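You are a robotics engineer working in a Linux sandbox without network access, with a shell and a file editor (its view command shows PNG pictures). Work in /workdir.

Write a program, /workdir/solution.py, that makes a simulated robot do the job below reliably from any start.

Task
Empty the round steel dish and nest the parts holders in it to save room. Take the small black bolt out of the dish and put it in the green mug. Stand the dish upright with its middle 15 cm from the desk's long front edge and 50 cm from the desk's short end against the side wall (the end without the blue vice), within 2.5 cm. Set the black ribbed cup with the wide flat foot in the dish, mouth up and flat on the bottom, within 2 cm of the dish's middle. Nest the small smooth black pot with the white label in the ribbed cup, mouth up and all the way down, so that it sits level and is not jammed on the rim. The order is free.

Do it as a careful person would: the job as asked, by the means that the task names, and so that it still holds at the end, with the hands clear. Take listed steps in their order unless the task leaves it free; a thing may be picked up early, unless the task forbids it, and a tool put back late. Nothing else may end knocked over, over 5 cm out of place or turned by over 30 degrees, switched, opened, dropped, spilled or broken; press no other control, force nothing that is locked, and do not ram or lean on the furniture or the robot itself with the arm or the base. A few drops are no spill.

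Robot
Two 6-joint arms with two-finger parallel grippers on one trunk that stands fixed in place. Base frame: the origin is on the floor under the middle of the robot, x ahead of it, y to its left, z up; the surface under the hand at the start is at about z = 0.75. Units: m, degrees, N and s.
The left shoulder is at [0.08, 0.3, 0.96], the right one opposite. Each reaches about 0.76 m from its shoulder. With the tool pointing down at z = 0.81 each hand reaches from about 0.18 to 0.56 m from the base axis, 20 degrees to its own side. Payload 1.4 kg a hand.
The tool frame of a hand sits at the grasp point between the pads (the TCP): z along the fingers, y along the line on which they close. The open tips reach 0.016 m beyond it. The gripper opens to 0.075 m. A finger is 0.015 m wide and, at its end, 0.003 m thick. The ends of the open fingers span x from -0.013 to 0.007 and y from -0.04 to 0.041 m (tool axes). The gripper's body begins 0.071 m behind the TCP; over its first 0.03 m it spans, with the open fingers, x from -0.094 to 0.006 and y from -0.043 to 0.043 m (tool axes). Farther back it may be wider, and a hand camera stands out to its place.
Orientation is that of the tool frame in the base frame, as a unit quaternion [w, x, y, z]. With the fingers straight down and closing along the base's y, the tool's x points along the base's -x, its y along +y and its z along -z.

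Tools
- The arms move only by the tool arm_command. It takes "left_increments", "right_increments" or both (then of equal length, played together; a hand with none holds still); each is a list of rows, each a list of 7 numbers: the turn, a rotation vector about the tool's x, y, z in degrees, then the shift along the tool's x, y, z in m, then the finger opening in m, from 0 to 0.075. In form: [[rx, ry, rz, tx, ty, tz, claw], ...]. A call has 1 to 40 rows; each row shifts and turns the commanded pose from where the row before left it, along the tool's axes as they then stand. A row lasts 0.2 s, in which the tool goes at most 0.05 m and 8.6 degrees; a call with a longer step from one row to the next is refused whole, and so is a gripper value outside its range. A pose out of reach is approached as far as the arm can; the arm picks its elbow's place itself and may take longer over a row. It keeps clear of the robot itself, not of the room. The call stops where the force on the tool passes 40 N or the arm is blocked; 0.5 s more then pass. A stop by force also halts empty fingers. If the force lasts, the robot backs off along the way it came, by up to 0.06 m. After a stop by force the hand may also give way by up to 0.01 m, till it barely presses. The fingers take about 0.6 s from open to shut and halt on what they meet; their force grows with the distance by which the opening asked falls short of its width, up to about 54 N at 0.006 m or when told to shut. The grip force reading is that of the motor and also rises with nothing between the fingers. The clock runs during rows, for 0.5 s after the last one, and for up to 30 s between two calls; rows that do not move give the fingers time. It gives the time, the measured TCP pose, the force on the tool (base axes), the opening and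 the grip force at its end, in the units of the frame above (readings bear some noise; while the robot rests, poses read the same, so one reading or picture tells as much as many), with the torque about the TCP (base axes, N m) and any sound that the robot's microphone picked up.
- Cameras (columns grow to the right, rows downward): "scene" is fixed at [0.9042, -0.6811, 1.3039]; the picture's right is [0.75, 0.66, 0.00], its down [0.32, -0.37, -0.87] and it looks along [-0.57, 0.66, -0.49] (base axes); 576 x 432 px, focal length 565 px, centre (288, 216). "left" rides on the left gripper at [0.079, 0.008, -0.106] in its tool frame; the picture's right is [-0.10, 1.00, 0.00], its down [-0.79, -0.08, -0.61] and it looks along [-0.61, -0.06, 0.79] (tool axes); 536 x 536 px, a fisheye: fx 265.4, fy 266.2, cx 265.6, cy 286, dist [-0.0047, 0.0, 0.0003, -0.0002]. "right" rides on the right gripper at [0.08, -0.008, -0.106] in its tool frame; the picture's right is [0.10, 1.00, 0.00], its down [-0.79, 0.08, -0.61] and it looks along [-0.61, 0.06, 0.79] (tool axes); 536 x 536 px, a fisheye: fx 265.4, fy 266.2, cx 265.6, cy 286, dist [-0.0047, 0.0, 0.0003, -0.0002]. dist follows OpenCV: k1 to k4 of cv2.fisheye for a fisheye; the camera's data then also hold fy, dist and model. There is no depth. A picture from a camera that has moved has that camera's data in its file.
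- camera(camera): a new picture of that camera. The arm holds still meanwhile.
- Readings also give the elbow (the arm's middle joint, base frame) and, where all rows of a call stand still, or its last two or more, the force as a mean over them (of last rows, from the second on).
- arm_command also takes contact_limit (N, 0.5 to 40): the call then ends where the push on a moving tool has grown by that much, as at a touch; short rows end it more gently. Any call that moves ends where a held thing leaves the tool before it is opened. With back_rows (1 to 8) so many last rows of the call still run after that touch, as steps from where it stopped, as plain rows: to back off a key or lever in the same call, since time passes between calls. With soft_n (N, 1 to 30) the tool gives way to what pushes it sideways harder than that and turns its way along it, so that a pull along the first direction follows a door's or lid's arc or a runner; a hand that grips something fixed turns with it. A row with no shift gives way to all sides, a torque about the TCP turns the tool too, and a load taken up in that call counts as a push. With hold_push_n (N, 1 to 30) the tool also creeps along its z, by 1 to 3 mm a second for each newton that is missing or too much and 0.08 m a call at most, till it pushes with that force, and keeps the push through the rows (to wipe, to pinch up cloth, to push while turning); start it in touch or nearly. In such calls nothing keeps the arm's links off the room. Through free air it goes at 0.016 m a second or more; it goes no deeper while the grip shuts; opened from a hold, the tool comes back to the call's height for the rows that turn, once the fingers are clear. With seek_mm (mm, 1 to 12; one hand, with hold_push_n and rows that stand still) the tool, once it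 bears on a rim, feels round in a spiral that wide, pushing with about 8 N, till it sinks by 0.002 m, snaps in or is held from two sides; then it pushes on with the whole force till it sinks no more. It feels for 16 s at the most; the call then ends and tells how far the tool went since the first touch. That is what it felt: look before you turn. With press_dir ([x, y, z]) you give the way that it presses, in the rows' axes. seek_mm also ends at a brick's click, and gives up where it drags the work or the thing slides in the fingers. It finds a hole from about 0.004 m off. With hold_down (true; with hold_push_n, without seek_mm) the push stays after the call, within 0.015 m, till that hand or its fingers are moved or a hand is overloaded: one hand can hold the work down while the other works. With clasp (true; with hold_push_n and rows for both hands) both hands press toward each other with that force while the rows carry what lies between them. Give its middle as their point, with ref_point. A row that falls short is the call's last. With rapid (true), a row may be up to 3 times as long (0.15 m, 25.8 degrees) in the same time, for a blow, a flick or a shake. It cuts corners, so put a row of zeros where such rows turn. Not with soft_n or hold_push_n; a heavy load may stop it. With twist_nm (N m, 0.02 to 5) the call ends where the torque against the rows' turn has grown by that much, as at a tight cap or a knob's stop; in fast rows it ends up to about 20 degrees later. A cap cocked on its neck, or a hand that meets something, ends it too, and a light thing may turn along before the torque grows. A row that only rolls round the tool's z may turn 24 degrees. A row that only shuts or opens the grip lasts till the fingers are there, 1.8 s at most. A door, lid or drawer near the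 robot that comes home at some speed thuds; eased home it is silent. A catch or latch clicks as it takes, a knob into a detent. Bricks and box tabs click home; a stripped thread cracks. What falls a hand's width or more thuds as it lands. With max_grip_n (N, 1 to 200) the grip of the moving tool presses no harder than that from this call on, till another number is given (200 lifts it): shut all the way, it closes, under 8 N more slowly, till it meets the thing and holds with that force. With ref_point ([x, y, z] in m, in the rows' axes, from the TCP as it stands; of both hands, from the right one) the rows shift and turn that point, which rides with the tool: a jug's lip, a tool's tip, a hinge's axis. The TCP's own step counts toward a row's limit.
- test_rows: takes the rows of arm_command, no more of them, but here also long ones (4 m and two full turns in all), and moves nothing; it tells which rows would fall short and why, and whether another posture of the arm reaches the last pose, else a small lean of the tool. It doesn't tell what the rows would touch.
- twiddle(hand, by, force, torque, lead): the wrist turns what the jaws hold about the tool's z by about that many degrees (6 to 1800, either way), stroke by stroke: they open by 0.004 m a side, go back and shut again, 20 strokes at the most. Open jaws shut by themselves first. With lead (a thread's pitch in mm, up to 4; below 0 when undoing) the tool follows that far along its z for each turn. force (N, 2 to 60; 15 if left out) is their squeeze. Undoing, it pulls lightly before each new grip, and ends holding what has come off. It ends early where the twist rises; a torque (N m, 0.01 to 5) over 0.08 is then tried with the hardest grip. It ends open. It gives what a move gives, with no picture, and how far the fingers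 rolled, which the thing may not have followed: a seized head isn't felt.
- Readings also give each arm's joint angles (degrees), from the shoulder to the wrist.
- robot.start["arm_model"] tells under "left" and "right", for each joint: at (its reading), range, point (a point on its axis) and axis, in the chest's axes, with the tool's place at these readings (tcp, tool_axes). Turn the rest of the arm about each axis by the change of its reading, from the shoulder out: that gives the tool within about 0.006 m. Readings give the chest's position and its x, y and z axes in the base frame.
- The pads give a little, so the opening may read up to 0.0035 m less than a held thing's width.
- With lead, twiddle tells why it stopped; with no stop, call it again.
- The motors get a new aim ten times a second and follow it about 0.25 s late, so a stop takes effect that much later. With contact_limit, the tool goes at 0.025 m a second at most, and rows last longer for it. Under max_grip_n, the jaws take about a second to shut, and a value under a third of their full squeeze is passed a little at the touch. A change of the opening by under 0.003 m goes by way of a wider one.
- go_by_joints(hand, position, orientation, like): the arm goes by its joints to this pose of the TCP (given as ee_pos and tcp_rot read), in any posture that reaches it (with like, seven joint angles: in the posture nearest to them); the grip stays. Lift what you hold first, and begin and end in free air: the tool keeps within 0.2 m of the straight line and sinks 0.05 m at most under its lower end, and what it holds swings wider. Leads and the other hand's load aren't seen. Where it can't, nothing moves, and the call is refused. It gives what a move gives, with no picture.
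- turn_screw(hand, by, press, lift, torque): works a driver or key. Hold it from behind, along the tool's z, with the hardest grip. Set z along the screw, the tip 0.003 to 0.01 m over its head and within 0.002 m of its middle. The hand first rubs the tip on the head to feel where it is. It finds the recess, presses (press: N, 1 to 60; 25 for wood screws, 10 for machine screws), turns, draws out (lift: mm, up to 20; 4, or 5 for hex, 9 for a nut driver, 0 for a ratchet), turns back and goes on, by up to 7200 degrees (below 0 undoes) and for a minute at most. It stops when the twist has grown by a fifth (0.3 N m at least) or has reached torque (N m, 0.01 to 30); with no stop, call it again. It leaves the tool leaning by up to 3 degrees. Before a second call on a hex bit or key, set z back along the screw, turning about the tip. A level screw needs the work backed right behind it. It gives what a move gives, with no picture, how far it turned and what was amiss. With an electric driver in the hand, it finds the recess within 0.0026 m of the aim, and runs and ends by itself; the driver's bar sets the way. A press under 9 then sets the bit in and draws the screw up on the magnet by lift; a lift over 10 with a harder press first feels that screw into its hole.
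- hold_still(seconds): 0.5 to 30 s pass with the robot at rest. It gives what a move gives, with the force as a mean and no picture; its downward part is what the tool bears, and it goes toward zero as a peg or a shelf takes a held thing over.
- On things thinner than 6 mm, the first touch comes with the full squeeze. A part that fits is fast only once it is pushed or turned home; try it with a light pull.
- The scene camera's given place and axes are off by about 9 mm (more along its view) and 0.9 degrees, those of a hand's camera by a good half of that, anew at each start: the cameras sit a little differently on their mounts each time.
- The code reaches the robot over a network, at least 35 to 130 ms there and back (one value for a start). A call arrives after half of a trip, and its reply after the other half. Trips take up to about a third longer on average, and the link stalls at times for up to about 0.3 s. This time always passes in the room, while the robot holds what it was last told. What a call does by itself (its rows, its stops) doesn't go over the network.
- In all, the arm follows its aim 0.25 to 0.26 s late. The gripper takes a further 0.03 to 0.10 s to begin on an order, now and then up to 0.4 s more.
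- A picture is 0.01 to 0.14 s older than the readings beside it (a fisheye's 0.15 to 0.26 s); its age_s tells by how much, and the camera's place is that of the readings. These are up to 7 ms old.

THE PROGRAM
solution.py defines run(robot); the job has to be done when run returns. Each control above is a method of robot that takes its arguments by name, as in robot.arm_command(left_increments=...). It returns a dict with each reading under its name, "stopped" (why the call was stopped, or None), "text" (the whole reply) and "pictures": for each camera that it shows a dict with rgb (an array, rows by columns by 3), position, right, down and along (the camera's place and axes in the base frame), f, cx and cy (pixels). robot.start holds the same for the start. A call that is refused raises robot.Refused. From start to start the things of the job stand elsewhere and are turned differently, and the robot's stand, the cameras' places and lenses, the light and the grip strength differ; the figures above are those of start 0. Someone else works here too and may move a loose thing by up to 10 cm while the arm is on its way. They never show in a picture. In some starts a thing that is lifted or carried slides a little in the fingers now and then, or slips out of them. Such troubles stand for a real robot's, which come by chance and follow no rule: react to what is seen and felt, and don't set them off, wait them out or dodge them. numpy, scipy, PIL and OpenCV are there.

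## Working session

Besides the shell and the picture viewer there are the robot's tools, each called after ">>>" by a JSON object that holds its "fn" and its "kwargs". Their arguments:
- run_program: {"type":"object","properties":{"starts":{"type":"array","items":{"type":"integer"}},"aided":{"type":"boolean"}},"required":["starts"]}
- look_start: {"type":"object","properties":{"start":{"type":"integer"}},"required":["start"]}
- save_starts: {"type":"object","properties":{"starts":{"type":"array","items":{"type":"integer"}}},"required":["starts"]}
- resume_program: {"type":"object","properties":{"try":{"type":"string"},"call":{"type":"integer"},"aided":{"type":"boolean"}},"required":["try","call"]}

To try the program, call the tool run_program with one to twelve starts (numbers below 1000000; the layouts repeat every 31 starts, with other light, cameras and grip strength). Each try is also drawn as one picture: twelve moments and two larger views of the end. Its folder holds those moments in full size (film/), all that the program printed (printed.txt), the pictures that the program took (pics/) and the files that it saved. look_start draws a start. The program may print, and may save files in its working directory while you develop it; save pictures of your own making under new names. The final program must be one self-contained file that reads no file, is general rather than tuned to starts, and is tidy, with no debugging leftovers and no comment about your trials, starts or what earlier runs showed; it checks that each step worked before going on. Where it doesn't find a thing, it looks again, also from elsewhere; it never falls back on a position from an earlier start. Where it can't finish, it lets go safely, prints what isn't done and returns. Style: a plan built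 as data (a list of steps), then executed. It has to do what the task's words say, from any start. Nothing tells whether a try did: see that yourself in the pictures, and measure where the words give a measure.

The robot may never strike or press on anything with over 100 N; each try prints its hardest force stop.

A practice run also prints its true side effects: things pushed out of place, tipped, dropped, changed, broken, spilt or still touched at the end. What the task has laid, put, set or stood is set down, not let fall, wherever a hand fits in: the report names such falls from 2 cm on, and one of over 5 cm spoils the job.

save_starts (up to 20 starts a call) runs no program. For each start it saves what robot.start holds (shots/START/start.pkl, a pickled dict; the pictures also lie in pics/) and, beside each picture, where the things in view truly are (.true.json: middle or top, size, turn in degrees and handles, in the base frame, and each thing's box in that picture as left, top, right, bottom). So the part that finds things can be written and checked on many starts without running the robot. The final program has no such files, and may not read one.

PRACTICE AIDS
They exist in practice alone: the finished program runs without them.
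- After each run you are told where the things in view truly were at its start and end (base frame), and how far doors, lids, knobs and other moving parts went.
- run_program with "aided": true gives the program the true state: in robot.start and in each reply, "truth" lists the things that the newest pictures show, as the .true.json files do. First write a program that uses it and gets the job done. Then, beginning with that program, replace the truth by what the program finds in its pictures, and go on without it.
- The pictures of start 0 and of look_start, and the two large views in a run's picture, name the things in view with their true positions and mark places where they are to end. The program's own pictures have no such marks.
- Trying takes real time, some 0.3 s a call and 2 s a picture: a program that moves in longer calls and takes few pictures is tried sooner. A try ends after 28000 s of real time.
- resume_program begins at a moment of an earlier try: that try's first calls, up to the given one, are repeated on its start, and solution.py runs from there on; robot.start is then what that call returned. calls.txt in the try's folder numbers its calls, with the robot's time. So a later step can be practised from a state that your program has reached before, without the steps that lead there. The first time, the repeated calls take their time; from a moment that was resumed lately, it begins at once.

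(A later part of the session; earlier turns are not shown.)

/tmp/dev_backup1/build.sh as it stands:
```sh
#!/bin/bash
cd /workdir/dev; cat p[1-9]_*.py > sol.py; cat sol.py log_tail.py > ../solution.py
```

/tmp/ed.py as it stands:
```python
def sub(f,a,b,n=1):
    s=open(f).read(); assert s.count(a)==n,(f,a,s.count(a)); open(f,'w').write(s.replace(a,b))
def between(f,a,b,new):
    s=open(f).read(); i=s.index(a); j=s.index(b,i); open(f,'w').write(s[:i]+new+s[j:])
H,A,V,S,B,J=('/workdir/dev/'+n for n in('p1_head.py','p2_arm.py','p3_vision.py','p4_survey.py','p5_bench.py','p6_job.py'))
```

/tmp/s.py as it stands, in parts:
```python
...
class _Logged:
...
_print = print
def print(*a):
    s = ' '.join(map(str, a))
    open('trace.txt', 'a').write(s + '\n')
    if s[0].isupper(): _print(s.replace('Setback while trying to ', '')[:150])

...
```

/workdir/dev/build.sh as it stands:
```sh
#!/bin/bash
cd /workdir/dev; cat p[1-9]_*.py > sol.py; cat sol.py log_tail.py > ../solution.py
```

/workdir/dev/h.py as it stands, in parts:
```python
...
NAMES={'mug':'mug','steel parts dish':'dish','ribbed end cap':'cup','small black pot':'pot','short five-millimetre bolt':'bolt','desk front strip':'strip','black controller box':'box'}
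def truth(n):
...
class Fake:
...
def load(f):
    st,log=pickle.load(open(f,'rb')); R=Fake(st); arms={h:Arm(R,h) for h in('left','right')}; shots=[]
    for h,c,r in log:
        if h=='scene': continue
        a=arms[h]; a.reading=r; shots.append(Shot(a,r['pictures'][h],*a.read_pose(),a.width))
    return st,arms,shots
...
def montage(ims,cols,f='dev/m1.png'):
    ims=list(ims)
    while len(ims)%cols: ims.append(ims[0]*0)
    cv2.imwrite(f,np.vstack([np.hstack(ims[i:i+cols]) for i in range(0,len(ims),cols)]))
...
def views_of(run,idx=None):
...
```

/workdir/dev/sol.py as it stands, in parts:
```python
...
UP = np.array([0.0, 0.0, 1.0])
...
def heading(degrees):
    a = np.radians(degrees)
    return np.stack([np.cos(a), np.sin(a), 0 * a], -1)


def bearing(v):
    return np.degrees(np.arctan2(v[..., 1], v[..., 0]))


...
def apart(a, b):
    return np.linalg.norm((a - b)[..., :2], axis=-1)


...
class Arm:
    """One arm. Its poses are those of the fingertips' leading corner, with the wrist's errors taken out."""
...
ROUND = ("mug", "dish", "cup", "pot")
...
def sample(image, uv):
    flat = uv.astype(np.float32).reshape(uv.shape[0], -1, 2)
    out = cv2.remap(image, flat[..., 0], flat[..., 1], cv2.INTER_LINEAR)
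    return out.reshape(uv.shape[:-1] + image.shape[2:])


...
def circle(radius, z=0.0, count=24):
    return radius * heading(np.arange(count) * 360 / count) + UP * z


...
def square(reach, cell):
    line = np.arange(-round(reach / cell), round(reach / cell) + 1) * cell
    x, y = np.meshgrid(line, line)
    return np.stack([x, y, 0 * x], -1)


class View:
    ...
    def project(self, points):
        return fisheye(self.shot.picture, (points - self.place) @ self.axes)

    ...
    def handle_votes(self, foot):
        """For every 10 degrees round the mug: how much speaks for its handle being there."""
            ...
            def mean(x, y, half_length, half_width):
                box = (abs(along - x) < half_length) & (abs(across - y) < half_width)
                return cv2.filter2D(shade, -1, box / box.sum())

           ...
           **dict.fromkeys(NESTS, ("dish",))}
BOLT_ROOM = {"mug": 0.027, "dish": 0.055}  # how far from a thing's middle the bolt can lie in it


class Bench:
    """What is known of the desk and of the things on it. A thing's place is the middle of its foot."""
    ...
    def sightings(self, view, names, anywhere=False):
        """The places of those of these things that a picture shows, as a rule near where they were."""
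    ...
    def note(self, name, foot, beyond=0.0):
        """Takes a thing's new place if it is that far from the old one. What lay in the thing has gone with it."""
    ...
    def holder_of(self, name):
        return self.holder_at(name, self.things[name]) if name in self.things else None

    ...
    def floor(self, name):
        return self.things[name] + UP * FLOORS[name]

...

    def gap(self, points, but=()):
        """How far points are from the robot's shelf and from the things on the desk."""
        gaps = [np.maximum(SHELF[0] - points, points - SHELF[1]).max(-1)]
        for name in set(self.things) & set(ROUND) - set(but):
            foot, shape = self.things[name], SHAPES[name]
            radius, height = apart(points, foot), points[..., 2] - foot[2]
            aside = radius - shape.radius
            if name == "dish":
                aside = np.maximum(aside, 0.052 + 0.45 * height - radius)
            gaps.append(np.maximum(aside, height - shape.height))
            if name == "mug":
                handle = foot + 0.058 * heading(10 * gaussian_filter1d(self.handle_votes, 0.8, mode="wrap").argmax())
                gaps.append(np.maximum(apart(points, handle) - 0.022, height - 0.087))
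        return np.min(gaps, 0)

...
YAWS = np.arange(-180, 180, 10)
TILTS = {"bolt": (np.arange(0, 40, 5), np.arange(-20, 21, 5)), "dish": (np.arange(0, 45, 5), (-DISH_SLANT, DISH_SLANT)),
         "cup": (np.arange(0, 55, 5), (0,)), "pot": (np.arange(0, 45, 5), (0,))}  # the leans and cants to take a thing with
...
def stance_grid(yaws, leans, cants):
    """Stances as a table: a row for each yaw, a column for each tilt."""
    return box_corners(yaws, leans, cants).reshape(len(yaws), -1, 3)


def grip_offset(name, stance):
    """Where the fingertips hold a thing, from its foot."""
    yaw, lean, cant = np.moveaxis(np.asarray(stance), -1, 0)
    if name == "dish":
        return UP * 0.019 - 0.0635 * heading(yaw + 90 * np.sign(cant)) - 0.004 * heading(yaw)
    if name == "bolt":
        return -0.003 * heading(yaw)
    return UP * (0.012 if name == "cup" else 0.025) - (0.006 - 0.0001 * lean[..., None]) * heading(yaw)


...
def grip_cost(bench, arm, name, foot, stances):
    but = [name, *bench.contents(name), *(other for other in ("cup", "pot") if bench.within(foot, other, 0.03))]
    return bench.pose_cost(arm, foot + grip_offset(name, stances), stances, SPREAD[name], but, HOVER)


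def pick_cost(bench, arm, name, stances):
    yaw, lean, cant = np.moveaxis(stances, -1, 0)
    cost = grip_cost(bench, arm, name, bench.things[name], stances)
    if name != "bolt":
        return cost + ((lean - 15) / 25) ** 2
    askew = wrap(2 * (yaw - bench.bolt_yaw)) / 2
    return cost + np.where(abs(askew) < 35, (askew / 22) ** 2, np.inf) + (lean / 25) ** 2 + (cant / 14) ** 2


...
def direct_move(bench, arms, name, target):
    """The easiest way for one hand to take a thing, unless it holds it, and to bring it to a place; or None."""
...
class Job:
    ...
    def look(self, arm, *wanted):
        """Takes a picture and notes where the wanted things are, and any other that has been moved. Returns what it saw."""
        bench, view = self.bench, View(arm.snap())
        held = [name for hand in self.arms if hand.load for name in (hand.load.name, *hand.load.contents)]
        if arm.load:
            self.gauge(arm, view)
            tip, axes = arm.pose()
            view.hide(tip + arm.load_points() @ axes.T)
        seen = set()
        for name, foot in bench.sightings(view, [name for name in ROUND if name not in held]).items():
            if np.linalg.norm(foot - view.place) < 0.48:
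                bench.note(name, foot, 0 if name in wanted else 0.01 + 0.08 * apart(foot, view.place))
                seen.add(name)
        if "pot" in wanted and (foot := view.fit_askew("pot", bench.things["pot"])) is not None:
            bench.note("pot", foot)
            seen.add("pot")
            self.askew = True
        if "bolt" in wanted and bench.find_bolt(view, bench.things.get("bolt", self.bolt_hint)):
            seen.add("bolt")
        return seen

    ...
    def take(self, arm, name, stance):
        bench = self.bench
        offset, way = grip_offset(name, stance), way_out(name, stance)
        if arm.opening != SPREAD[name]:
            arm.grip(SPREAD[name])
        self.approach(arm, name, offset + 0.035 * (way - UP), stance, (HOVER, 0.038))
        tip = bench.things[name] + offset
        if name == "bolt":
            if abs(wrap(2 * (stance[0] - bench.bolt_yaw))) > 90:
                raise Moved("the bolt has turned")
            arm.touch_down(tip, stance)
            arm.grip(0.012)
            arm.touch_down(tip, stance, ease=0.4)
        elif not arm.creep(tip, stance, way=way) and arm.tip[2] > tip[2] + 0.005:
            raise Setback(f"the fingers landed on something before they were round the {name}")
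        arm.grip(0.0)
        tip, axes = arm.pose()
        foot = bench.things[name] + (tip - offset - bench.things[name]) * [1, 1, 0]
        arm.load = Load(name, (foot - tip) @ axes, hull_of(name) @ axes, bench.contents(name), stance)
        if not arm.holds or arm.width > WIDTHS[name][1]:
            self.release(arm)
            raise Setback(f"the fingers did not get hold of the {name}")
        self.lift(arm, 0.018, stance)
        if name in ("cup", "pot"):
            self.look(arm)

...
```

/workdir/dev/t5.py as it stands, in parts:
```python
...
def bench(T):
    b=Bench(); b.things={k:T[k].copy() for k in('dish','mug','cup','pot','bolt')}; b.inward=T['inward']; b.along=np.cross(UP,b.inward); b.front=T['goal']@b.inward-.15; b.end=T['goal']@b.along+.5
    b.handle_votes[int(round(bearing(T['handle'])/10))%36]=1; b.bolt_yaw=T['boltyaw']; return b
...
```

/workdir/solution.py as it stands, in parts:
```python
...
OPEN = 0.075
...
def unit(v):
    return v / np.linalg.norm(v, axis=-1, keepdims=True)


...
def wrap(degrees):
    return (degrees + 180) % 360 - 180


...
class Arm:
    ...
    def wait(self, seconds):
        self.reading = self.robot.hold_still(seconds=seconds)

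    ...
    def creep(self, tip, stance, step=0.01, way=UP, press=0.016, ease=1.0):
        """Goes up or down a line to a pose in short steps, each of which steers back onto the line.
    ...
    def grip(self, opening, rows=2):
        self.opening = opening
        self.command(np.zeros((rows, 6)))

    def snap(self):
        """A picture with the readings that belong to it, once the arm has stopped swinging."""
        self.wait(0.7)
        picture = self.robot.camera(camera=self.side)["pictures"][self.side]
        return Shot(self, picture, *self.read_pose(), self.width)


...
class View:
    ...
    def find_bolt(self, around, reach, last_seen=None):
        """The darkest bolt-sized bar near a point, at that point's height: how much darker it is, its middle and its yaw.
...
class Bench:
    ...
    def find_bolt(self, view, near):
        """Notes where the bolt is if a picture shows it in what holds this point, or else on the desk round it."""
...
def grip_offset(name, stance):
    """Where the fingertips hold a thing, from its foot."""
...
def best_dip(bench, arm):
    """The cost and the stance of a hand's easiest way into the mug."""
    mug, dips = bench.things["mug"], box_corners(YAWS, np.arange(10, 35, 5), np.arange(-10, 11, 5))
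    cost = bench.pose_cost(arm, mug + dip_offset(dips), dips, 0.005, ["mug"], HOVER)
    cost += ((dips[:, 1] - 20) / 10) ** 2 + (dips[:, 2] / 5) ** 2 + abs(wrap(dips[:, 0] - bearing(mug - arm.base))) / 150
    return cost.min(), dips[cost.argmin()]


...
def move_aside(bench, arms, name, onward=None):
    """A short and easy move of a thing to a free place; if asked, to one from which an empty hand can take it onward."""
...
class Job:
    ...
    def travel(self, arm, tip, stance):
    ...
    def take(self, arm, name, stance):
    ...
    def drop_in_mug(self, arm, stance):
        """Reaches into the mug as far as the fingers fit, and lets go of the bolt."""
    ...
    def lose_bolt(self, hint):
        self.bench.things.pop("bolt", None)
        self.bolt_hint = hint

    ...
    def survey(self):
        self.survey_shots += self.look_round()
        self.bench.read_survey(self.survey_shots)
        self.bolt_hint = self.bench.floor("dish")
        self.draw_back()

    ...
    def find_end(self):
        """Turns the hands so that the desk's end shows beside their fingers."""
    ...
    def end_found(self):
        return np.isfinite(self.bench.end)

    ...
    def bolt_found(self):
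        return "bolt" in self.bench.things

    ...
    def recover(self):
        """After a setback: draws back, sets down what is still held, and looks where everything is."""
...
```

View /tmp/m.png

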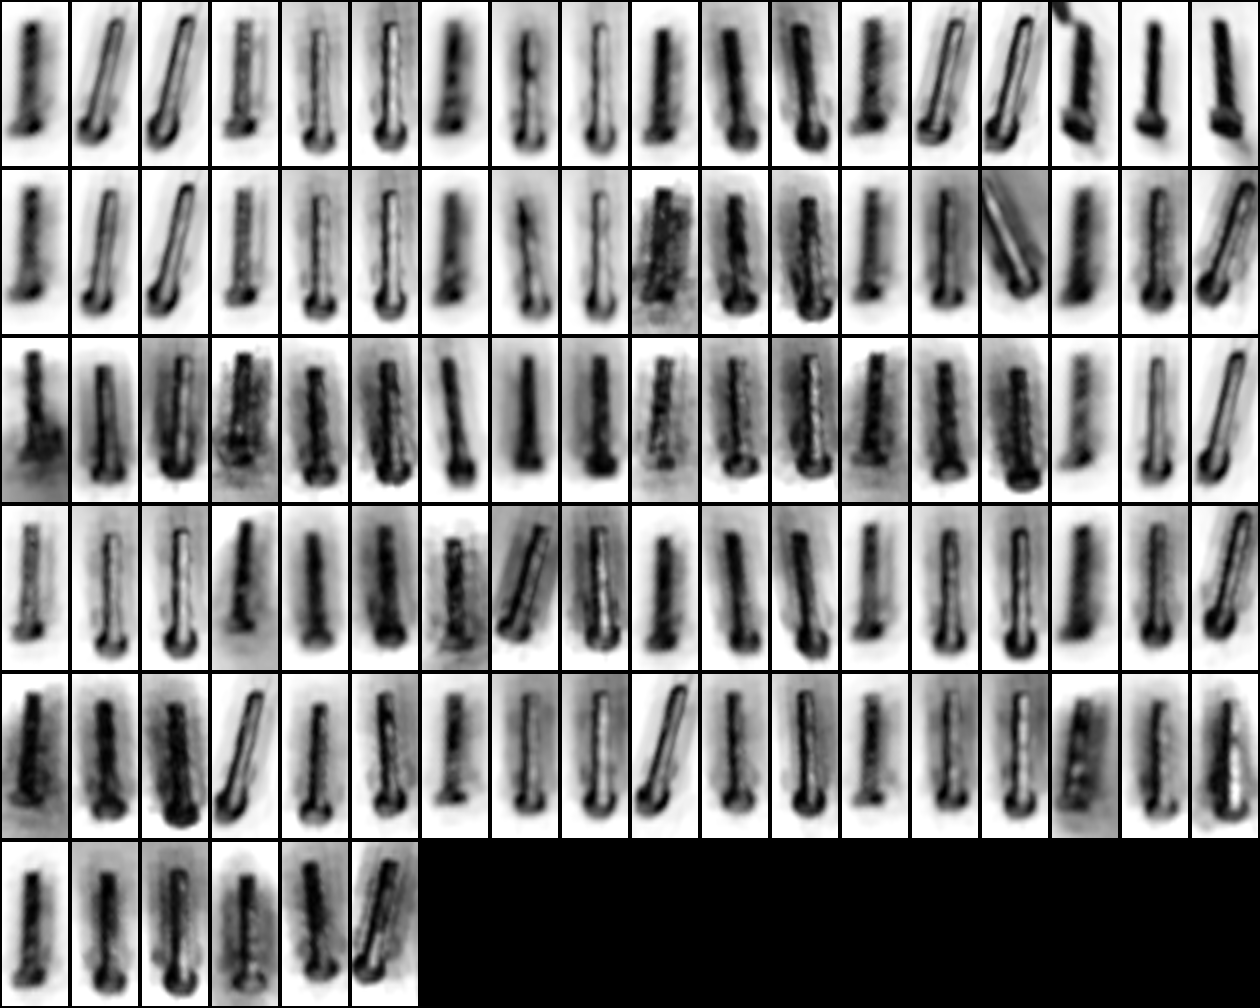

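```bash
cd /workdir/dev; cat p[1-9]_*.py | md5sum; python3 - <<'E'
exec(open('/tmp/ed.py').read())
sub(B,'''BOLT_ROOM = {"mug": 0.027, "dish": 0.055}  # how far from a thing's middle the bolt can lie in it
''','''BOLT_ROOM = {"mug": 0.027, "dish": 0.055}  # how far from a thing's middle the bolt can lie in it
FINGER_ROOM = 0.0435  # how far from the dish's middle the fingers, open for the bolt, can stand on its floor
''')
sub(B,'''    def gap(self, points, but=()):''','''    def grip_place(self, name, margin=0.0):
        """Where a thing is taken.

        For a bolt by the dish's wall that is farther in: the outer finger goes down along the wall and sweeps it there.
        """
        foot = self.things[name]
        if name != "bolt" or self.holder_of(name) != "dish":
            return foot
        outward = (foot - self.things["dish"]) * [1, 1, 0]
        return foot - outward * (1 - (FINGER_ROOM - margin) / max(apart(outward, 0), FINGER_ROOM - margin))

    def gap(self, points, but=()):''')
sub(B,'''    cost = grip_cost(bench, arm, name, bench.things[name], stances)
''','''    cost = grip_cost(bench, arm, name, bench.grip_place(name, margin=0.006), stances)
''')
sub(B,'''        return -0.003 * heading(yaw)''','''        return -0.0075 * heading(yaw)  # the pads' middle is at the bolt's, so they miss the head at either end''')
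sub(J,'''        tip = bench.things[name] + offset
        if name == "bolt":''','''        tip = bench.grip_place(name) + offset
        if name == "bolt":''')
sub(J,'''            if np.linalg.norm(foot - view.place) < 0.48:
                bench.note(name, foot, 0 if name in wanted else 0.01 + 0.08 * apart(foot, view.place))''','''            if np.linalg.norm(foot - view.place) < 0.48:
                exact = name in wanted or "bolt" in wanted and name == bench.holder_of("bolt")
                bench.note(name, foot, 0 if exact else 0.01 + 0.08 * apart(foot, view.place))''')
E
bash build.sh; cat > t57.py <<'E'
from h import *
import os
st=pickle.load(open('/workdir/shots/5/start.pkl','rb'))
arms=[Arm(Fake(st),h) for h in ('left','right')]
rng=np.random.default_rng(0)
res={}
for n in range(31):
    T=truth(n)
    b=Bench(); b.things={k:T[k] for k in ROUND}; b.inward=T['inward']; b.along=np.cross(UP,b.inward)
    b.front=T['goal']@b.inward-.15; b.end=T['goal']@b.along+.5
    b.handle_votes[int(round(bearing(T['handle'])/10))%36]=10
    for r in (.03,.04,.046,.055):
        for _ in range(5):
            a=rng.uniform(0,360)
            lim={.03:90,.04:90,.046:70,.055:12}[r]
            y=a+90+rng.uniform(-lim,lim)
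            b.things['bolt']=b.floor('dish')+r*heading(a); b.bolt_yaw=y
            m=direct_move(b,arms,'bolt',b.floor('mug'))
            ok=m is not None
            if not ok:
                ok=0.5*any(np.isfinite(pick_cost(b,arm,'bolt',stance_grid(YAWS,*TILTS['bolt'])).min()) for arm in arms)
            res.setdefault(r,[]).append(ok)
            if ok!=1: print(n,T['dish'][:2]*100,r,'a %.0f y %.0f'%(a,y%180),ok)
for r,v in res.items(): print(r,np.mean(np.array(v)==1),np.mean(np.array(v)>0))
E
time python3 t57.py | tail -50
```

```text
1a0d2a76c10cf9f0f1b705606e9e1e4f  -
3 [56. -3.] 0.04 a 211 y 131 0.5
3 [56. -3.] 0.046 a 199 y 122 0.5
0.03 1.0 1.0
0.04 0.9935483870967742 1.0
0.046 0.9935483870967742 1.0
0.055 1.0 1.0
real	1m49.191s
user	1m40.390s
sys	0m6.081s
```

```bash
cd /workdir/dev; cat > w_tail.py <<'E'

# dev only: lay the bolt by the dish's wall and fetch it again, several times
def _tr(arm):
    T = {t['name'][:5]: t for t in arm.reading.get('truth', [])}
    b, d = T.get('short') , T.get('steel')
    b = next((t for t in arm.reading.get('truth', []) if t['name'].startswith('short five')), None)
    if not b or not d: return 'no truth', None
    o = np.array(b['centre']) - d['centre']
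    return 'r%.0f a%.0f off%.0f t%s' % (1000 * apart(o, 0), bearing(o), wrap(2 * (b['yaw'] - bearing(o) - 90)) / 2, b['tilt']), np.array(d['centre'])
def run(robot):
    LOG = _Logged(robot); job = Job(LOG); bench = job.bench
    rng = np.random.default_rng(int(1e5 * abs(robot.start['left_ee_pos'][0])) + SEED)
    try:
        job.survey()
        if not job.end_found(): job.find_end()
        for k in range(NTRIALS + 1):
            notes, first = [], None
            for _ in range(5):
                try:
                    if not job.bolt_found(): job.find_bolt()
                    first = first or _tr(job.busy)
                    move = direct_move(bench, job.arms, 'bolt', bench.floor('mug')) or move_aside(bench, job.arms, 'bolt', bench.floor('mug'))
                    job.take(move.arm, 'bolt', move.pick); break
                except Setback as e:
                    notes.append(str(e)[:60] + ' [' + _tr(job.busy)[0] + ']')
                    if not isinstance(e, Moved): job.recover()
            else:
                _print(k, first and first[0], 'FAILED', notes); return
            arm = move.arm; arm.creep(arm.tip + UP * 0.03, move.pick, step=0.02); arm.snap(); arm.wait(0.5)
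            now = _tr(arm)
            _print(k, first[0], arm.side[0], move.pick, 'w%.1f' % (1000 * arm.width), 'dish moved', None if first[1] is None or now[1] is None else round(1000 * apart(first[1], now[1])), notes or '', 'call', len(LOG.calls))
            if k == NTRIALS: break
            for _ in range(50):
                a, off = rng.uniform(0, 360), rng.choice([0, 0, 1]) * rng.uniform(-60, 60)
                st = stance_grid([wrap(a + 90 + off), wrap(a - 90 + off)], *TILTS['bolt'])
                cost = grip_cost(bench, arm, 'bolt', bench.floor('dish') + 0.034 * heading(a), st) + (st[..., 1] / 25) ** 2 + (st[..., 2] / 14) ** 2
                if np.isfinite(cost.min()): break
            stance = st.reshape(-1, 3)[cost.argmin()]
            tip = bench.floor('dish') + (rng.uniform(0.048, 0.058) - abs(off) / 60 * 0.008) * heading(a) + grip_offset('bolt', stance) + UP * 0.014
            job.travel(arm, tip + UP * 0.04, stance); arm.creep(tip, stance, step=0.006, press=0.008)
            arm.load = None; arm.grip(0.011, rows=3); arm.grip(0.0)
            arm.creep(tip + UP * 0.05, stance, step=0.015); arm.grip(OPEN)
            job.lose_bolt(bench.floor('dish')); bench.mishaps.clear()
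        job.drop_in_mug(arm, best_dip(bench, arm)[1])
    finally:
        _pickle.dump((robot.start, LOG.log), open('log.pkl', 'wb')); _pickle.dump(LOG.calls, open('calls.pkl', 'wb'))
E
bash build.sh; (echo 'SEED, NTRIALS = 0, 5'; cat w_tail.py) >> ../solution.py; python3 -c "import ast;ast.parse(open('/workdir/solution.py').read())"
```

```text
(no output)
```

>>> {"fn": "run_program", "kwargs": {"starts": [160,3,10,27], "aided": true}}

```text
start 160: the program ran to its end; ended at 733 s after 546 calls; force stops 0; side effects: none; picture: runs/059_start160/film.png
truly, at the start (base frame, m): short five-millimetre bolt middle [0.51, -0.141, 0.767], turned -90.0 degrees; mug middle [0.47, -0.382, 0.797], turned 67.0 degrees; steel parts dish middle [0.51, -0.13, 0.771], turned -90.0 degrees; desk front strip top [0.495, -0.6, 0.75], turned -90.0 degrees; ribbed end cap middle [0.613, 0.328, 0.762], turned -47.0 degrees; small black pot middle [0.481, 0.228, 0.767], turned -56.0 degrees; vented controller lid middle [0.709, -0.122, 0.784], turned -61.0 degrees; cross screwdriver middle [0.665, -0.55, 0.765], turned -82.0 degrees; black controller box middle [0.716, -0.119, 0.766], turned -69.0 degrees
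truly, at the end (base frame, m): short five-millimetre bolt middle [0.46, -0.099, 0.767], turned -129.0 degrees; mug middle [0.47, -0.382, 0.797], turned 67.0 degrees; steel parts dish middle [0.507, -0.13, 0.771], turned -92.0 degrees; desk front strip top [0.495, -0.6, 0.75], turned -90.0 degrees; ribbed end cap middle [0.613, 0.328, 0.762], turned -47.0 degrees; small black pot middle [0.481, 0.228, 0.767], turned -56.0 degrees
truly, parts that move: controller power button slides from 0 (shut) to 2 (open) mm: -0 at the start, -0 to -0 on the way, -0 at the end
0 r11 a-90 off-90 t3 r [90.  5. -5.] w3.3 dish moved 0  call 66
1 r43 a-62 off8 t120 r [30. 15. -5.] w3.3 dish moved 0  call 119
2 r48 a158 off-13 t60 r [70. 10.  5.] w3.4 dish moved 0  call 181
3 r51 a-132 off-0 t60 r [-50.   5.   0.] w3.7 dish moved 0  call 239
4 r56 a147 off-6 t60 FAILED ['the bolt was not seen [r56 a147 off-6 t60]', 'the bolt was not seen from close by [r56 a147 off-6 t60]', 'the bolt was not seen from close by [r56 a147 off-6 t60]', 'the bolt was not seen from close by [r56 a147 off-6 t60]', 'the bolt was not seen [r56 a147 off-6 t60]']

start 3: the program ran to its end; ended at 695 s after 622 calls; force stops 0; side effects: none; picture: runs/059_start3/film.png
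truly, at the start (base frame, m): short five-millimetre bolt middle [0.56, -0.041, 0.767], turned -90.0 degrees; mug middle [0.476, -0.192, 0.797], turned 126.0 degrees; steel parts dish middle [0.56, -0.03, 0.771], turned -90.0 degrees; desk front strip top [0.545, -0.5, 0.75], turned -90.0 degrees; ribbed end cap middle [0.599, 0.308, 0.762], turned -113.0 degrees; small black pot middle [0.476, 0.397, 0.767], turned 121.0 degrees; medium eight-millimetre bolt middle [0.708, 0.273, 0.755], turned -80.0 degrees; cross screwdriver middle [0.715, -0.45, 0.765], turned -82.0 degrees; long eight-millimetre bolt middle [0.701, 0.563, 0.755], turned -100.0 degrees; yellow bolt middle [0.715, -0.59, 0.768], turned -78.0 degrees; yellow nut middle [0.715, -0.59, 0.764], turned -78.0 degrees
truly, at the end (base frame, m): mug middle [0.551, -0.219, 0.797], turned 119.0 degrees; steel parts dish middle [0.559, -0.026, 0.771], turned -91.0 degrees; desk front strip top [0.545, -0.5, 0.75], turned -90.0 degrees; ribbed end cap middle [0.599, 0.308, 0.762], turned -113.0 degrees; small black pot middle [0.476, 0.397, 0.767], turned 121.0 degrees; cross screwdriver middle [0.715, -0.45, 0.765], turned -82.0 degrees; vented controller lid middle [0.759, -0.022, 0.784], turned -61.0 degrees; black controller box middle [0.766, -0.019, 0.766], turned -69.0 degrees; yellow bolt middle [0.715, -0.59, 0.768], turned -78.0 degrees; yellow nut middle [0.715, -0.59, 0.764], turned -78.0 degrees; medium spanner middle [0.83, -0.52, 0.754], turned -28.0 degrees
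truly, parts that move: controller power button slides from 0 (shut) to 2 (open) mm: -0 at the start, -0 to -0 on the way, -0 at the end
0 r11 a-90 off-90 t3 r [100.  15. -15.] w3.9 dish moved 0  call 70
1 r47 a48 off-8 t3 r [-30.  35.  15.] w7.3 dish moved 2 ['the fingers did not get hold of the bolt [r47 a48 off-8 t3]', 'the fingers did not get hold of the bolt [r57 a44 off0 t116]', 'the fingers did not get hold of the bolt [r55 a42 off4 t120]'] call 357
2 r54 a81 off10 t120 r [20. 35.  5.] w6.7 dish moved 1  call 425
3 r33 a-87 off-54 t120 r [-50.  25.  10.] w3.4 dish moved 0  call 479
4 r51 a-127 off0 t60 r [-50.  15.   5.] w7.7 dish moved 0  call 537
5 r42 a-133 off66 t177 r [30. 20. -5.] w3.8 dish moved 0  call 589

start 10: the program ran to its end; ended at 1024 s after 854 calls; force stops 0; side effects: none; picture: runs/059_start10/film.png
truly, at the start (base frame, m): short five-millimetre bolt middle [0.261, -0.46, 0.767], turned -135.0 degrees; mug middle [0.099, -0.53, 0.797], turned -49.0 degrees; steel parts dish middle [0.269, -0.453, 0.771], turned -135.0 degrees; ribbed end cap middle [0.584, -0.223, 0.762], turned 114.0 degrees; small black pot middle [0.486, -0.135, 0.767], turned -71.0 degrees; vented controller lid middle [0.415, -0.588, 0.784], turned -106.0 degrees; black controller box middle [0.422, -0.59, 0.766], turned -114.0 degrees; medium eight-millimetre bolt middle [0.587, -0.343, 0.755], turned -125.0 degrees
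truly, at the end (base frame, m): short five-millimetre bolt middle [0.236, -0.393, 0.767], turned -166.0 degrees; mug middle [0.099, -0.53, 0.797], turned -49.0 degrees; steel parts dish middle [0.255, -0.445, 0.771], turned -138.0 degrees; ribbed end cap middle [0.584, -0.223, 0.762], turned 114.0 degrees; small black pot middle [0.486, -0.135, 0.767], turned -71.0 degrees; vented controller lid middle [0.415, -0.588, 0.784], turned -106.0 degrees; medium eight-millimetre bolt middle [0.587, -0.343, 0.755], turned -125.0 degrees; black controller box middle [0.422, -0.59, 0.766], turned -114.0 degrees
truly, parts that move: controller power button slides from 0 (shut) to 2 (open) mm: -0 at the start, -0 to -0 on the way, -0 at the end
0 r11 a-139 off-86 t3 r [40.  0.  0.] w3.9 dish moved 0  call 81
1 r47 a-155 off26 t3 r [-50.   0. -10.] w3.5 dish moved 0  call 135
2 r43 a120 off64 t120 r [-90.   0.  -5.] w3.6 dish moved 0  call 186
3 r54 a-61 off-10 t60 r [20.  5. -5.] w3.6 dish moved 0  call 239
4 r53 a169 off1 t120 r [-100.    0.   -5.] w3.4 dish moved 8 ['the fingers did not get hold of the bolt [r57 a168 off2 t128]', 'the fingers did not get hold of the bolt [r56 a168 off1 t128]', 'the fingers did not get hold of the bolt [r49 a171 off3 t120]'] call 491
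5 r56 a107 off-5 t60 FAILED ['the fingers did not get hold of the bolt [r52 a109 off-12 t120]', 'the fingers did not get hold of the bolt [r57 a111 off-1 t3]', 'the fingers did not get hold of the bolt [r57 a112 off-5 t3]', 'the fingers did not get hold of the bolt [r57 a113 off-4 t121]', 'the fingers did not get hold of the bolt [r55 a110 off-6 t120]']

start 27: the program ran to its end; ended at 444 s after 402 calls; force stops 0; side effects: none; picture: runs/059_start27/film.png
truly, at the start (base frame, m): short five-millimetre bolt middle [0.56, -0.041, 0.767], turned -90.0 degrees; mug middle [0.51, -0.272, 0.797], turned -155.0 degrees; steel parts dish middle [0.56, -0.03, 0.771], turned -90.0 degrees; desk front strip top [0.545, -0.5, 0.75], turned -90.0 degrees; ribbed end cap middle [0.537, 0.385, 0.762], turned -100.0 degrees; small black pot middle [0.448, 0.292, 0.767], turned 4.0 degrees; cross screwdriver middle [0.715, -0.45, 0.765], turned -82.0 degrees
truly, at the end (base frame, m): mug middle [0.51, -0.272, 0.797], turned -155.0 degrees; steel parts dish middle [0.559, -0.03, 0.771], turned -90.0 degrees; desk front strip top [0.545, -0.5, 0.75], turned -90.0 degrees; ribbed end cap middle [0.537, 0.385, 0.762], turned -100.0 degrees; small black pot middle [0.448, 0.292, 0.767], turned 4.0 degrees; cross screwdriver middle [0.715, -0.45, 0.765], turned -82.0 degrees; vented controller lid middle [0.759, -0.022, 0.784], turned -61.0 degrees; black controller box middle [0.766, -0.019, 0.766], turned -69.0 degrees; yellow bolt middle [0.715, -0.59, 0.768], turned -78.0 degrees; yellow nut middle [0.715, -0.59, 0.764], turned -78.0 degrees; medium spanner middle [0.83, -0.52, 0.754], turned -28.0 degrees
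truly, parts that move: controller power button slides from 0 (shut) to 2 (open) mm: -0 at the start, -0 to -0 on the way, -0 at the end
0 r11 a-90 off-90 t3 r [ 80.  25. -10.] w3.6 dish moved 0  call 68
1 r37 a-104 off-60 t3 r [-70.  20.  15.] w3.9 dish moved 0  call 127
2 r49 a-32 off15 t177 r [ 70.  30. -15.] w3.6 dish moved 0  call 182
3 r43 a82 off-23 t60 r [-20.  30.  15.] w3.8 dish moved 0  call 248
4 r14 a-98 off74 t3 r [60. 25. -5.] w3.1 dish moved 0  call 310
5 r50 a-164 off-15 t3 r [60. 25. 10.] w3.0 dish moved 0  call 369
```

```bash
cd /workdir; cp dev/good_051.py solution.py; md5sum solution.py; cat > dev/t58.py <<'E'
from h import *
for d in sys.argv[1:]:
    C=pickle.load(open(d+'/calls.pkl','rb')); st,log=pickle.load(open(d+'/log.pkl','rb'))
    things={c:r['things'] for h,c,r in log}
    print(d)
    for j,(n,k,r) in enumerate(C):
        if n=='arm_command' and r['where'].endswith('take/grip') and k[r['side']+'_increments'][0][-1]==0:
            a=Arm(Fake(st),r['side']); a.wrist_error,a.camera_place=r['cal']
            th=things[min(c for c in things if c>j)]
            j1=max(i for i in range(j) if C[i][2]['where'].endswith('take/grip'))
            last=max(c for c in things if c<j)
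            def tru(r):
                T={NAMES[t['name']]:np.array(t['centre']) for t in r.get('truth',[]) if t['name'] in NAMES and 'centre' in t}; return T
            T0=tru(C[last][2]); o=T0['bolt']-T0['dish']; o[2]=0; e=unit(o); t=np.cross(UP,e)
            s=f"{j} r{1000*np.linalg.norm(o):.0f} a{bearing(o):.0f} "
            def rel(p): return np.array([(p-th['dish'])@e,(p-th['dish'])@t,p[2]-th['dish'][2]-.013])*1000
            if 'bolt' in th: s+=f"seen {rel(th['bolt'])[:2]} "
            for i in (j1-1,j1,j-1,j):
                a.reading=C[i][2]; T=tru(C[i][2]); mid=a.tip+.0075*heading(a.stance[0])
                s+=f"| {rel(mid)} "+(f"d{1000*(T['dish']-T0['dish'])@e:.0f} b{1000*apart(T['bolt'],T['dish']):.0f} " if 'bolt' in T and 'dish' in T else '')
            print(s,a.stance.round(),'w%.1f'%(1000*a.width), 'dish err',((th['dish']-T0['dish'])@e*1000).round(1))
E
cd dev; python3 t58.py ../runs/059_start10 ../runs/059_start3 ../runs/059_start160 ../runs/059_start27
```

```text
1a0d2a76c10cf9f0f1b705606e9e1e4f  solution.py
../runs/059_start10
72 r11 a-139 seen [8.4 1.1] | [8.3 0.  2.9] d0 b11 | [7.9 0.6 3.1] d0 b11 | [8.6 1.1 2.6] d0 b11 | [9.4 2.2 2.8] d0 b11  [40. -1. -0.] w3.9 dish err 4.9
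126 r47 a-155 seen [44.  3.] | [43.5  2.1  5.7] d0 b47 | [43.5  1.7  5.8] d0 b47 | [42.4  4.1  3.8] d0 b47 | [42.6  4.4  3.8] d0 b43  [-50.   1. -10.] w3.5 dish err 3.0
177 r43 a120 seen [43.  -0.5] | [44.9  0.2  5.3] d0 b43 | [46.5  0.7  6. ] d0 b43 | [40.7 -1.7  3.1] d0 b43 | [39.4 -2.5  3. ] d0 b40  [-90.   1.  -4.] w3.6 dish err -6.3
230 r54 a-61 seen [54.6 -3.7] | [43.3 -3.3  3.3] d0 b54 | [42.2 -3.8  3.5] d0 b46 | [43.  -3.5  2.6] d0 b46 | [41.5 -3.2  2.1] d0 b44  [20.  4. -5.] w3.2 dish err 7.7
285 r53 a169 seen [39.7 -1.2] | [45.7 -5.7  5.3] d0 b53 | [45.9 -5.3  7.6] d0 b53 | [41.  -1.2  2.3] d0 b53 | [39.7 -1.2  1.9] d0 b53  [-100.    1.   -4.] w0.1 dish err -3.7
351 r57 a168 seen [39.6  2. ] | [47.7 -4.1  8.7] d0 b57 | [45.2 -2.9 10.3] d0 b57 | [41.3  0.7  2.3] d0 b57 | [39.6  2.   1.9] d0 b57  [-110.   15.   -4.] w0.2 dish err -3.4
418 r56 a168 seen [41.8  4.2] | [45.3  1.6  6.2] d0 b56 | [44.5  2.6  7.4] d0 b56 | [41.9  4.1  1.7] d0 b56 | [41.8  4.2  0.8] d0 b56  [70. -0. 10.] w0.0 dish err 3.2
482 r49 a171 seen [46.3 -0.4] | [45.5 -2.3  3.9] d0 b49 | [45.2 -1.9  4.7] d0 b48 | [40.1  2.9  1.4] d0 b44 | [39.   3.2  1.2] d0 b39  [-100.    1.   -4.] w3.4 dish err -2.5
535 r56 a107 seen [41.  -1.6] | [47.1  3.   7.9] d0 b55 | [47.8  4.   8.4] d0 b55 | [41.  -1.4  1.1] d0 b55 | [40.9 -1.6  1.1] d0 b55  [20.  5.  4.] w0.1 dish err -2.3
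602 r52 a109 seen [42.5 -2.9] | [45.   1.3  4.9] d0 b52 | [44.3  1.   7.2] d0 b52 | [43.2 -0.9  4.1] d0 b52 | [42.4 -2.9  2.6] d0 b53  [10.  1.  9.] w0.3 dish err -0.9
669 r57 a111 seen [41.2 -2.7] | [46.9  0.5  5. ] d0 b56 | [46.   0.1  6. ] d0 b56 | [41.3 -3.1  1.5] d0 b56 | [41.1 -2.7  1.1] d0 b56  [29. 20.  4.] w0.0 dish err -4.8
749 r57 a112 seen [40.8 -2.9] | [45.1  1.5  6. ] d0 b57 | [45.6  1.5  6.5] d0 b53 | [44.6  0.6  5.5] d0 b53 | [40.7 -2.9  5. ] d0 b50  [20.  0.  4.] w0.0 dish err -2.5
815 r57 a113 seen [39.5 -5.4] | [47.4 -2.   6. ] d0 b57 | [47.3 -1.9  6. ] d0 b57 | [39.8 -4.7  2.1] d0 b57 | [39.5 -5.4  2.4] d0 b57  [20. 21.  4.] w0.0 dish err -5.0
../runs/059_start3
59 r11 a-90 seen [8.  0.8] | [8.  2.  7.1] d0 b11 | [7.7 1.9 5.3] d0 b11 | [7.3 2.4 4.7] d0 b11 | [7.4 2.6 4.8] d0 b11  [100.  15. -16.] w3.9 dish err 7.6
107 r47 a48 seen [50.5  0. ] | [55.3  0.4 78.1] d0 b47 | [56.9  0.2 81.8] d0 b47 | [48.2  0.6 90.3] d0 b47 | [50.3  0.  98.8] d0 b47  [131.  -1. -23.] w0.0 dish err -10.7
188 r47 a48 seen [47.2  0.2] | [47.6  0.4  7.4] d0 b47 | [47.1  0.9  5. ] d0 b47 | [47.7 -0.6  5. ] d0 b48 | [47.1  0.2  2. ] d0 b54  [100.  31. -22.] w0.0 dish err -2.7
264 r57 a44 seen [45.6 -5.3] | [57.7 -3.  75.7] d0 b57 | [52.6 -2.  69. ] d0 b57 | [44.9 -5.5  4.8] d0 b57 | [45.6 -5.3  2.5] d0 b57  [-30.  26.  21.] w0.1 dish err 4.5
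346 r55 a42 seen [54.9  1.1] | [46.6 -0.2  7.2] d0 b55 | [46.3 -0.1  5.8] d0 b52 | [47.7 -0.5  5.4] d0 b51 | [48.3 -0.9  4.9] d0 b50  [-29.  36.  16.] w7.3 dish err 1.6
414 r54 a81 seen [54.5  3.4] | [46.6 -1.6  4. ] d0 b55 | [46.7 -1.3  3.9] d0 b50 | [47.6 -2.8  3.1] d0 b50 | [47.3 -3.3  3. ] d0 b50  [21. 38.  5.] w6.7 dish err -3.2
468 r33 a-87 seen [32.1  0.5] | [30.4  4.2  3.7] d0 b33 | [30.5  4.4  2.7] d0 b29 | [31.1  4.   2.2] d0 b29 | [30.7  4.9  2.1] d0 b31  [-50.  26.  12.] w3.4 dish err 6.8
526 r51 a-127 seen [51.4 -4.3] | [43.7 -2.8  3.8] d0 b51 | [44.4 -4.1  3.1] d0 b48 | [44.4 -3.9  2.9] d0 b48 | [44.6 -3.9  2.8] d0 b47  [-50.  15.   5.] w7.7 dish err 3.6
578 r42 a-133 seen [39.1  0.4] | [38.5  0.7  4.2] d0 b42 | [38.5  1.   3.2] d0 b42 | [38.3  0.8  2.9] d0 b42 | [37.1  0.7  2.5] d0 b42  [30. 21. -5.] w3.8 dish err 3.9
../runs/059_start160
56 r11 a-90 seen [12.   1.6] | [12.7  2.   3.9] d0 b11 | [12.9  0.6  3. ] d0 b11 | [13.1  0.9  2.8] d0 b11 | [13.1  1.2  2.8] d0 b11  [90.  5. -5.] w3.3 dish err -1.3
108 r43 a-62 seen [42.6  2. ] | [42.2  0.9  3.5] d0 b43 | [42.1  4.2  3.5] d0 b43 | [41.3  4.5  2.8] d0 b43 | [41.5  4.7  2.1] d0 b42  [30. 16. -5.] w3.3 dish err 1.3
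169 r48 a158 seen [48.4 -0.1] | [43.8  0.9  4. ] d0 b48 | [43.3  0.6  4. ] d0 b41 | [43.1  0.6  2.6] d0 b41 | [40.9 -0.7  2.7] d0 b42  [70. 10.  4.] w3.4 dish err -1.3
229 r51 a-132 seen [48.5  6.9] | [42.7  5.4  2. ] d0 b51 | [42.6  5.4  1.9] d0 b45 | [42.9  5.9  2. ] d0 b45 | [42.9  5.8  1.9] d0 b43  [-50.   5.   0.] w3.7 dish err 1.2
../runs/059_start27
57 r11 a-90 seen [8. 0.] | [6.8 1.1 4.9] d0 b11 | [6.5 1.6 3.7] d0 b11 | [7.3 1.8 3.2] d0 b11 | [6.8 2.6 2.9] d0 b11  [ 79.  26. -11.] w3.6 dish err 1.9
116 r37 a-104 seen [40.   1.7] | [40.4  1.7  6.9] d0 b37 | [40.3  1.6  6.7] d0 b37 | [39.7  2.2  4.4] d0 b37 | [37.4  5.7  4.2] d0 b34  [-70.  20.  16.] w3.9 dish err 2.7
171 r49 a-32 seen [48.2  7.3] | [44.8  9.6  6.5] d0 b49 | [44.7 10.1  4.6] d0 b49 | [45.4  9.5  4.3] d0 b50 | [45.4  9.7  4.1] d0 b49  [ 69.  31. -16.] w3.6 dish err 6.0
236 r43 a82 seen [41.6 -3.1] | [42.8 -4.9  7.2] d0 b43 | [42.5 -5.3  5.5] d0 b43 | [42.5 -5.7  5.4] d0 b43 | [42.7 -5.7  4.7] d0 b45  [-20.  31.  16.] w3.8 dish err -2.7
298 r14 a-98 seen [11.2  0.8] | [10.8  1.8  3.7] d0 b14 | [10.6  1.3  3. ] d0 b14 | [10.9  1.2  2.7] d0 b14 | [9.4 1.3 2.4] d0 b12  [60. 25. -5.] w3.1 dish err 2.4
358 r50 a-164 seen [48.3 -5.8] | [43.5 -5.1  5.8] d0 b50 | [42.8 -6.5  5.7] d0 b49 | [42.2 -6.1  5.4] d0 b49 | [42.6 -7.1  6. ] d0 b49  [60. 26. 11.] w2.7 dish err -1.8
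```

```bash
cd /workdir; cat > dev/t59.py <<'E'
from h import *
ims=[];DATA=[]
for d in sys.argv[1:]:
    st,log=pickle.load(open(d+'/log.pkl','rb'))
    idx=[i for i,(h,c,r) in enumerate(log) if ('find_bolt' in r['where'] or 'take' in r['where']) and not r['load']]
    V=views_of(d,idx)
    for i,v in V.items():
        if 'bolt' not in v.T or 'dish' not in v.T: continue
        o=(v.T['bolt']-v.T['dish'])*[1,1,0]
        b=Bench(); b.things=dict(v.r['things']); b.front=-1
        s=b.sightings(v,['dish'])
        if 'dish' in s: b.things['dish']=s['dish']
        fl=b.floor('dish')
        if apart(v.place,fl)>0.2: continue
        yaw=[t['yaw'] for t in v.r['truth'] if t['name'].startswith('short five')][0]
        DATA.append((d[-12:],i,v,fl,o,yaw,b.things.get('bolt')))
        if np.linalg.norm(o)<0.052: continue
        c,m,y=v.find_bolt(fl+UP*.0035,.055,b.things.get('bolt'))
        e=unit(o);t=np.cross(UP,e); g=square(.025,.00025)
        G=fl+UP*.0035+o+g[...,:1]*t-g[...,1:2]*e
        im=(255*(sample(v.rgb,v.project(G))[...,::-1].clip(0,255)/255)**.7).astype('u1').copy()
        q=m-fl-o
        cv2.circle(im,(int(100+q@t*4000),int(100-q@e*4000)),3,(0,255,0) if c>17 else (0,0,255),-1)
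        cv2.putText(im,f"{d[-3:]} {i} r{1000*np.linalg.norm(o):.0f} c{c:.0f} {'D' if 'dish' in s else ''} e{1000*apart(q,0):.0f}",(2,195),0,.45,(0,255,255),1); ims.append(im)
print(len(ims),len(DATA)); montage(ims[:56],8,'/tmp/m.png')
for x in DATA: x[2].r=None
pickle.dump(DATA,open('/tmp/boltdata.pkl','wb'))
E
cd dev; python3 t59.py ../runs/059_start160 ../runs/059_start10 ../runs/059_start3 ../runs/059_start27
python3 - <<'E'
import pickle,numpy as np
C=pickle.load(open('/workdir/runs/059_start3/calls.pkl','rb'))
for j in list(range(94,108))+list(range(248,262)):
    n,k,r=C[j]
    if n=='arm_command': print(j,r['where'][-34:],r['side'],np.round(r[r['side']+'_ee_pos'],3),np.round(r[r['side']+'_joint angles']),np.round(r[r['side']+'_wrist_force']),r['text'][:150].replace('\n',' ') if 'reach' in r['text'] or r['stopped'] else '')
E
```

```text
61 125
95 take/approach/creep right [ 0.544 -0.034  0.868] [ 32.  73.   0.  15.  78.  87. -53.] [ 1.  0. -1.] time: 117.6 left_ee_pos: [0.2855, 0.329, 1.0041] left_tcp_rot: [-0.035, 0.159, 0.987, -0.001] left_wrist_force: [0.7, -0.2, 0.3] left_torque: [-0.02, 
96 take/approach/creep right [ 0.568 -0.018  0.856] [ 32.  74.   0.  16.  74.  86. -86.] [ 0.  0. -2.] time: 119.1 left_ee_pos: [0.2855, 0.329, 1.0041] left_tcp_rot: [-0.035, 0.159, 0.987, -0.001] left_wrist_force: [-0.3, 0.0, 0.4] left_torque: [-0.02, 
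97 take/approach/creep right [ 0.582 -0.006  0.852] [ 32.  76.   0.  15.  72.  86. -97.] [ 1. -0. -0.] 
98 take/approach/creep right [ 0.587 -0.004  0.861] [ 32.  75.   0.  16.  71.  86. -97.] [-2. -1.  2.] time: 120.8 left_ee_pos: [0.2855, 0.329, 1.0041] left_tcp_rot: [-0.035, 0.159, 0.987, -0.001] left_wrist_force: [-0.5, -0.4, 0.4] left_torque: [-0.02,
101 take/touch_down/creep right [ 0.573 -0.013  0.83 ] [ 32.  76.   0.  18.  72.  86. -97.] [ 4.  4. -3.] 
102 take/touch_down/creep right [ 0.589 -0.004  0.848] [ 32.  67.   0.  34.  58.  86. -97.] [-12.  -7.  -0.] 
103 take/touch_down/creep right [ 0.588 -0.004  0.846] [ 32.  65.   0.  40.  54.  85. -98.] [ 4.  3. -2.] 
104 take/grip right [ 0.589 -0.003  0.849] [ 32.  64.   0.  40.  54.  85. -98.] [ 5.  3. -2.] 
105 take/touch_down/creep right [ 0.584 -0.009  0.858] [ 32.  68.   0.  28.  65.  86. -97.] [6. 4. 1.] 
106 take/touch_down/creep right [ 0.583 -0.009  0.858] [ 32.  67.   0.  31.  63.  86. -98.] [10.  6. -0.] 
107 take/grip right [ 0.585 -0.008  0.867] [ 32.  67.   0.  31.  63.  86. -98.] [3. 2. 1.] 
248 take/touch_down/creep right [0.597 0.002 0.834] [ 28.  67.   0.  39.  45. 100.  60.] [-2.  1. -1.] 
249 take/touch_down/creep right [0.599 0.005 0.848] [ 29.  63.   0.  43.  41. 100.  60.] [ 9.  4. -0.] 
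250 take/grip right [0.595 0.002 0.841] [28. 63.  0. 44. 42. 99. 60.] [-7. -4. -2.] 
251 take/touch_down/creep right [ 0.593 -0.003  0.84 ] [ 28.  69.   0.  32.  52. 100.  60.] [-12.  -6.  -1.] 
252 take/touch_down/creep right [ 0.592 -0.007  0.83 ] [ 28.  69.   0.  33.  51. 100.  60.] [-4. -1. -0.] 
253 take/touch_down/creep right [ 0.594 -0.005  0.827] [ 28.  69.   0.  36.  49. 100.  60.] [4. 3. 1.] 
254 take/touch_down/creep right [ 0.59  -0.007  0.812] [ 28.  69.   0.  38.  47. 100.  60.] [-6. -3. -0.] 
255 take/touch_down/creep right [ 0.593 -0.005  0.808] [ 28.  69.   0.  39.  45. 100.  60.] [5. 3. 1.] 
256 take/touch_down/creep right [ 0.591 -0.006  0.799] [ 28.  69.   0.  40.  44. 100.  60.] [-6. -4.  2.] 
257 take/touch_down/creep right [ 0.591 -0.006  0.786] [ 28.  71.   0.  40.  43. 100.  60.] [-1. -1.  0.] 
258 take/touch_down/creep right [ 0.594 -0.004  0.783] [ 28.  71.   0.  41.  41. 100.  60.] [7. 4. 0.] 
259 take/touch_down/creep right [ 0.593 -0.006  0.778] [ 28.  71.   0.  42.  41. 100.  60.] [9. 6. 2.] 
260 take/touch_down/creep right [ 0.592 -0.006  0.778] [ 28.  70.   0.  43.  40. 100.  60.] [6. 4. 3.] 
261 take/touch_down/creep right [ 0.592 -0.005  0.778] [ 28.  71.   0.  43.  40. 100.  60.] [-2. -1.  4.] 
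```

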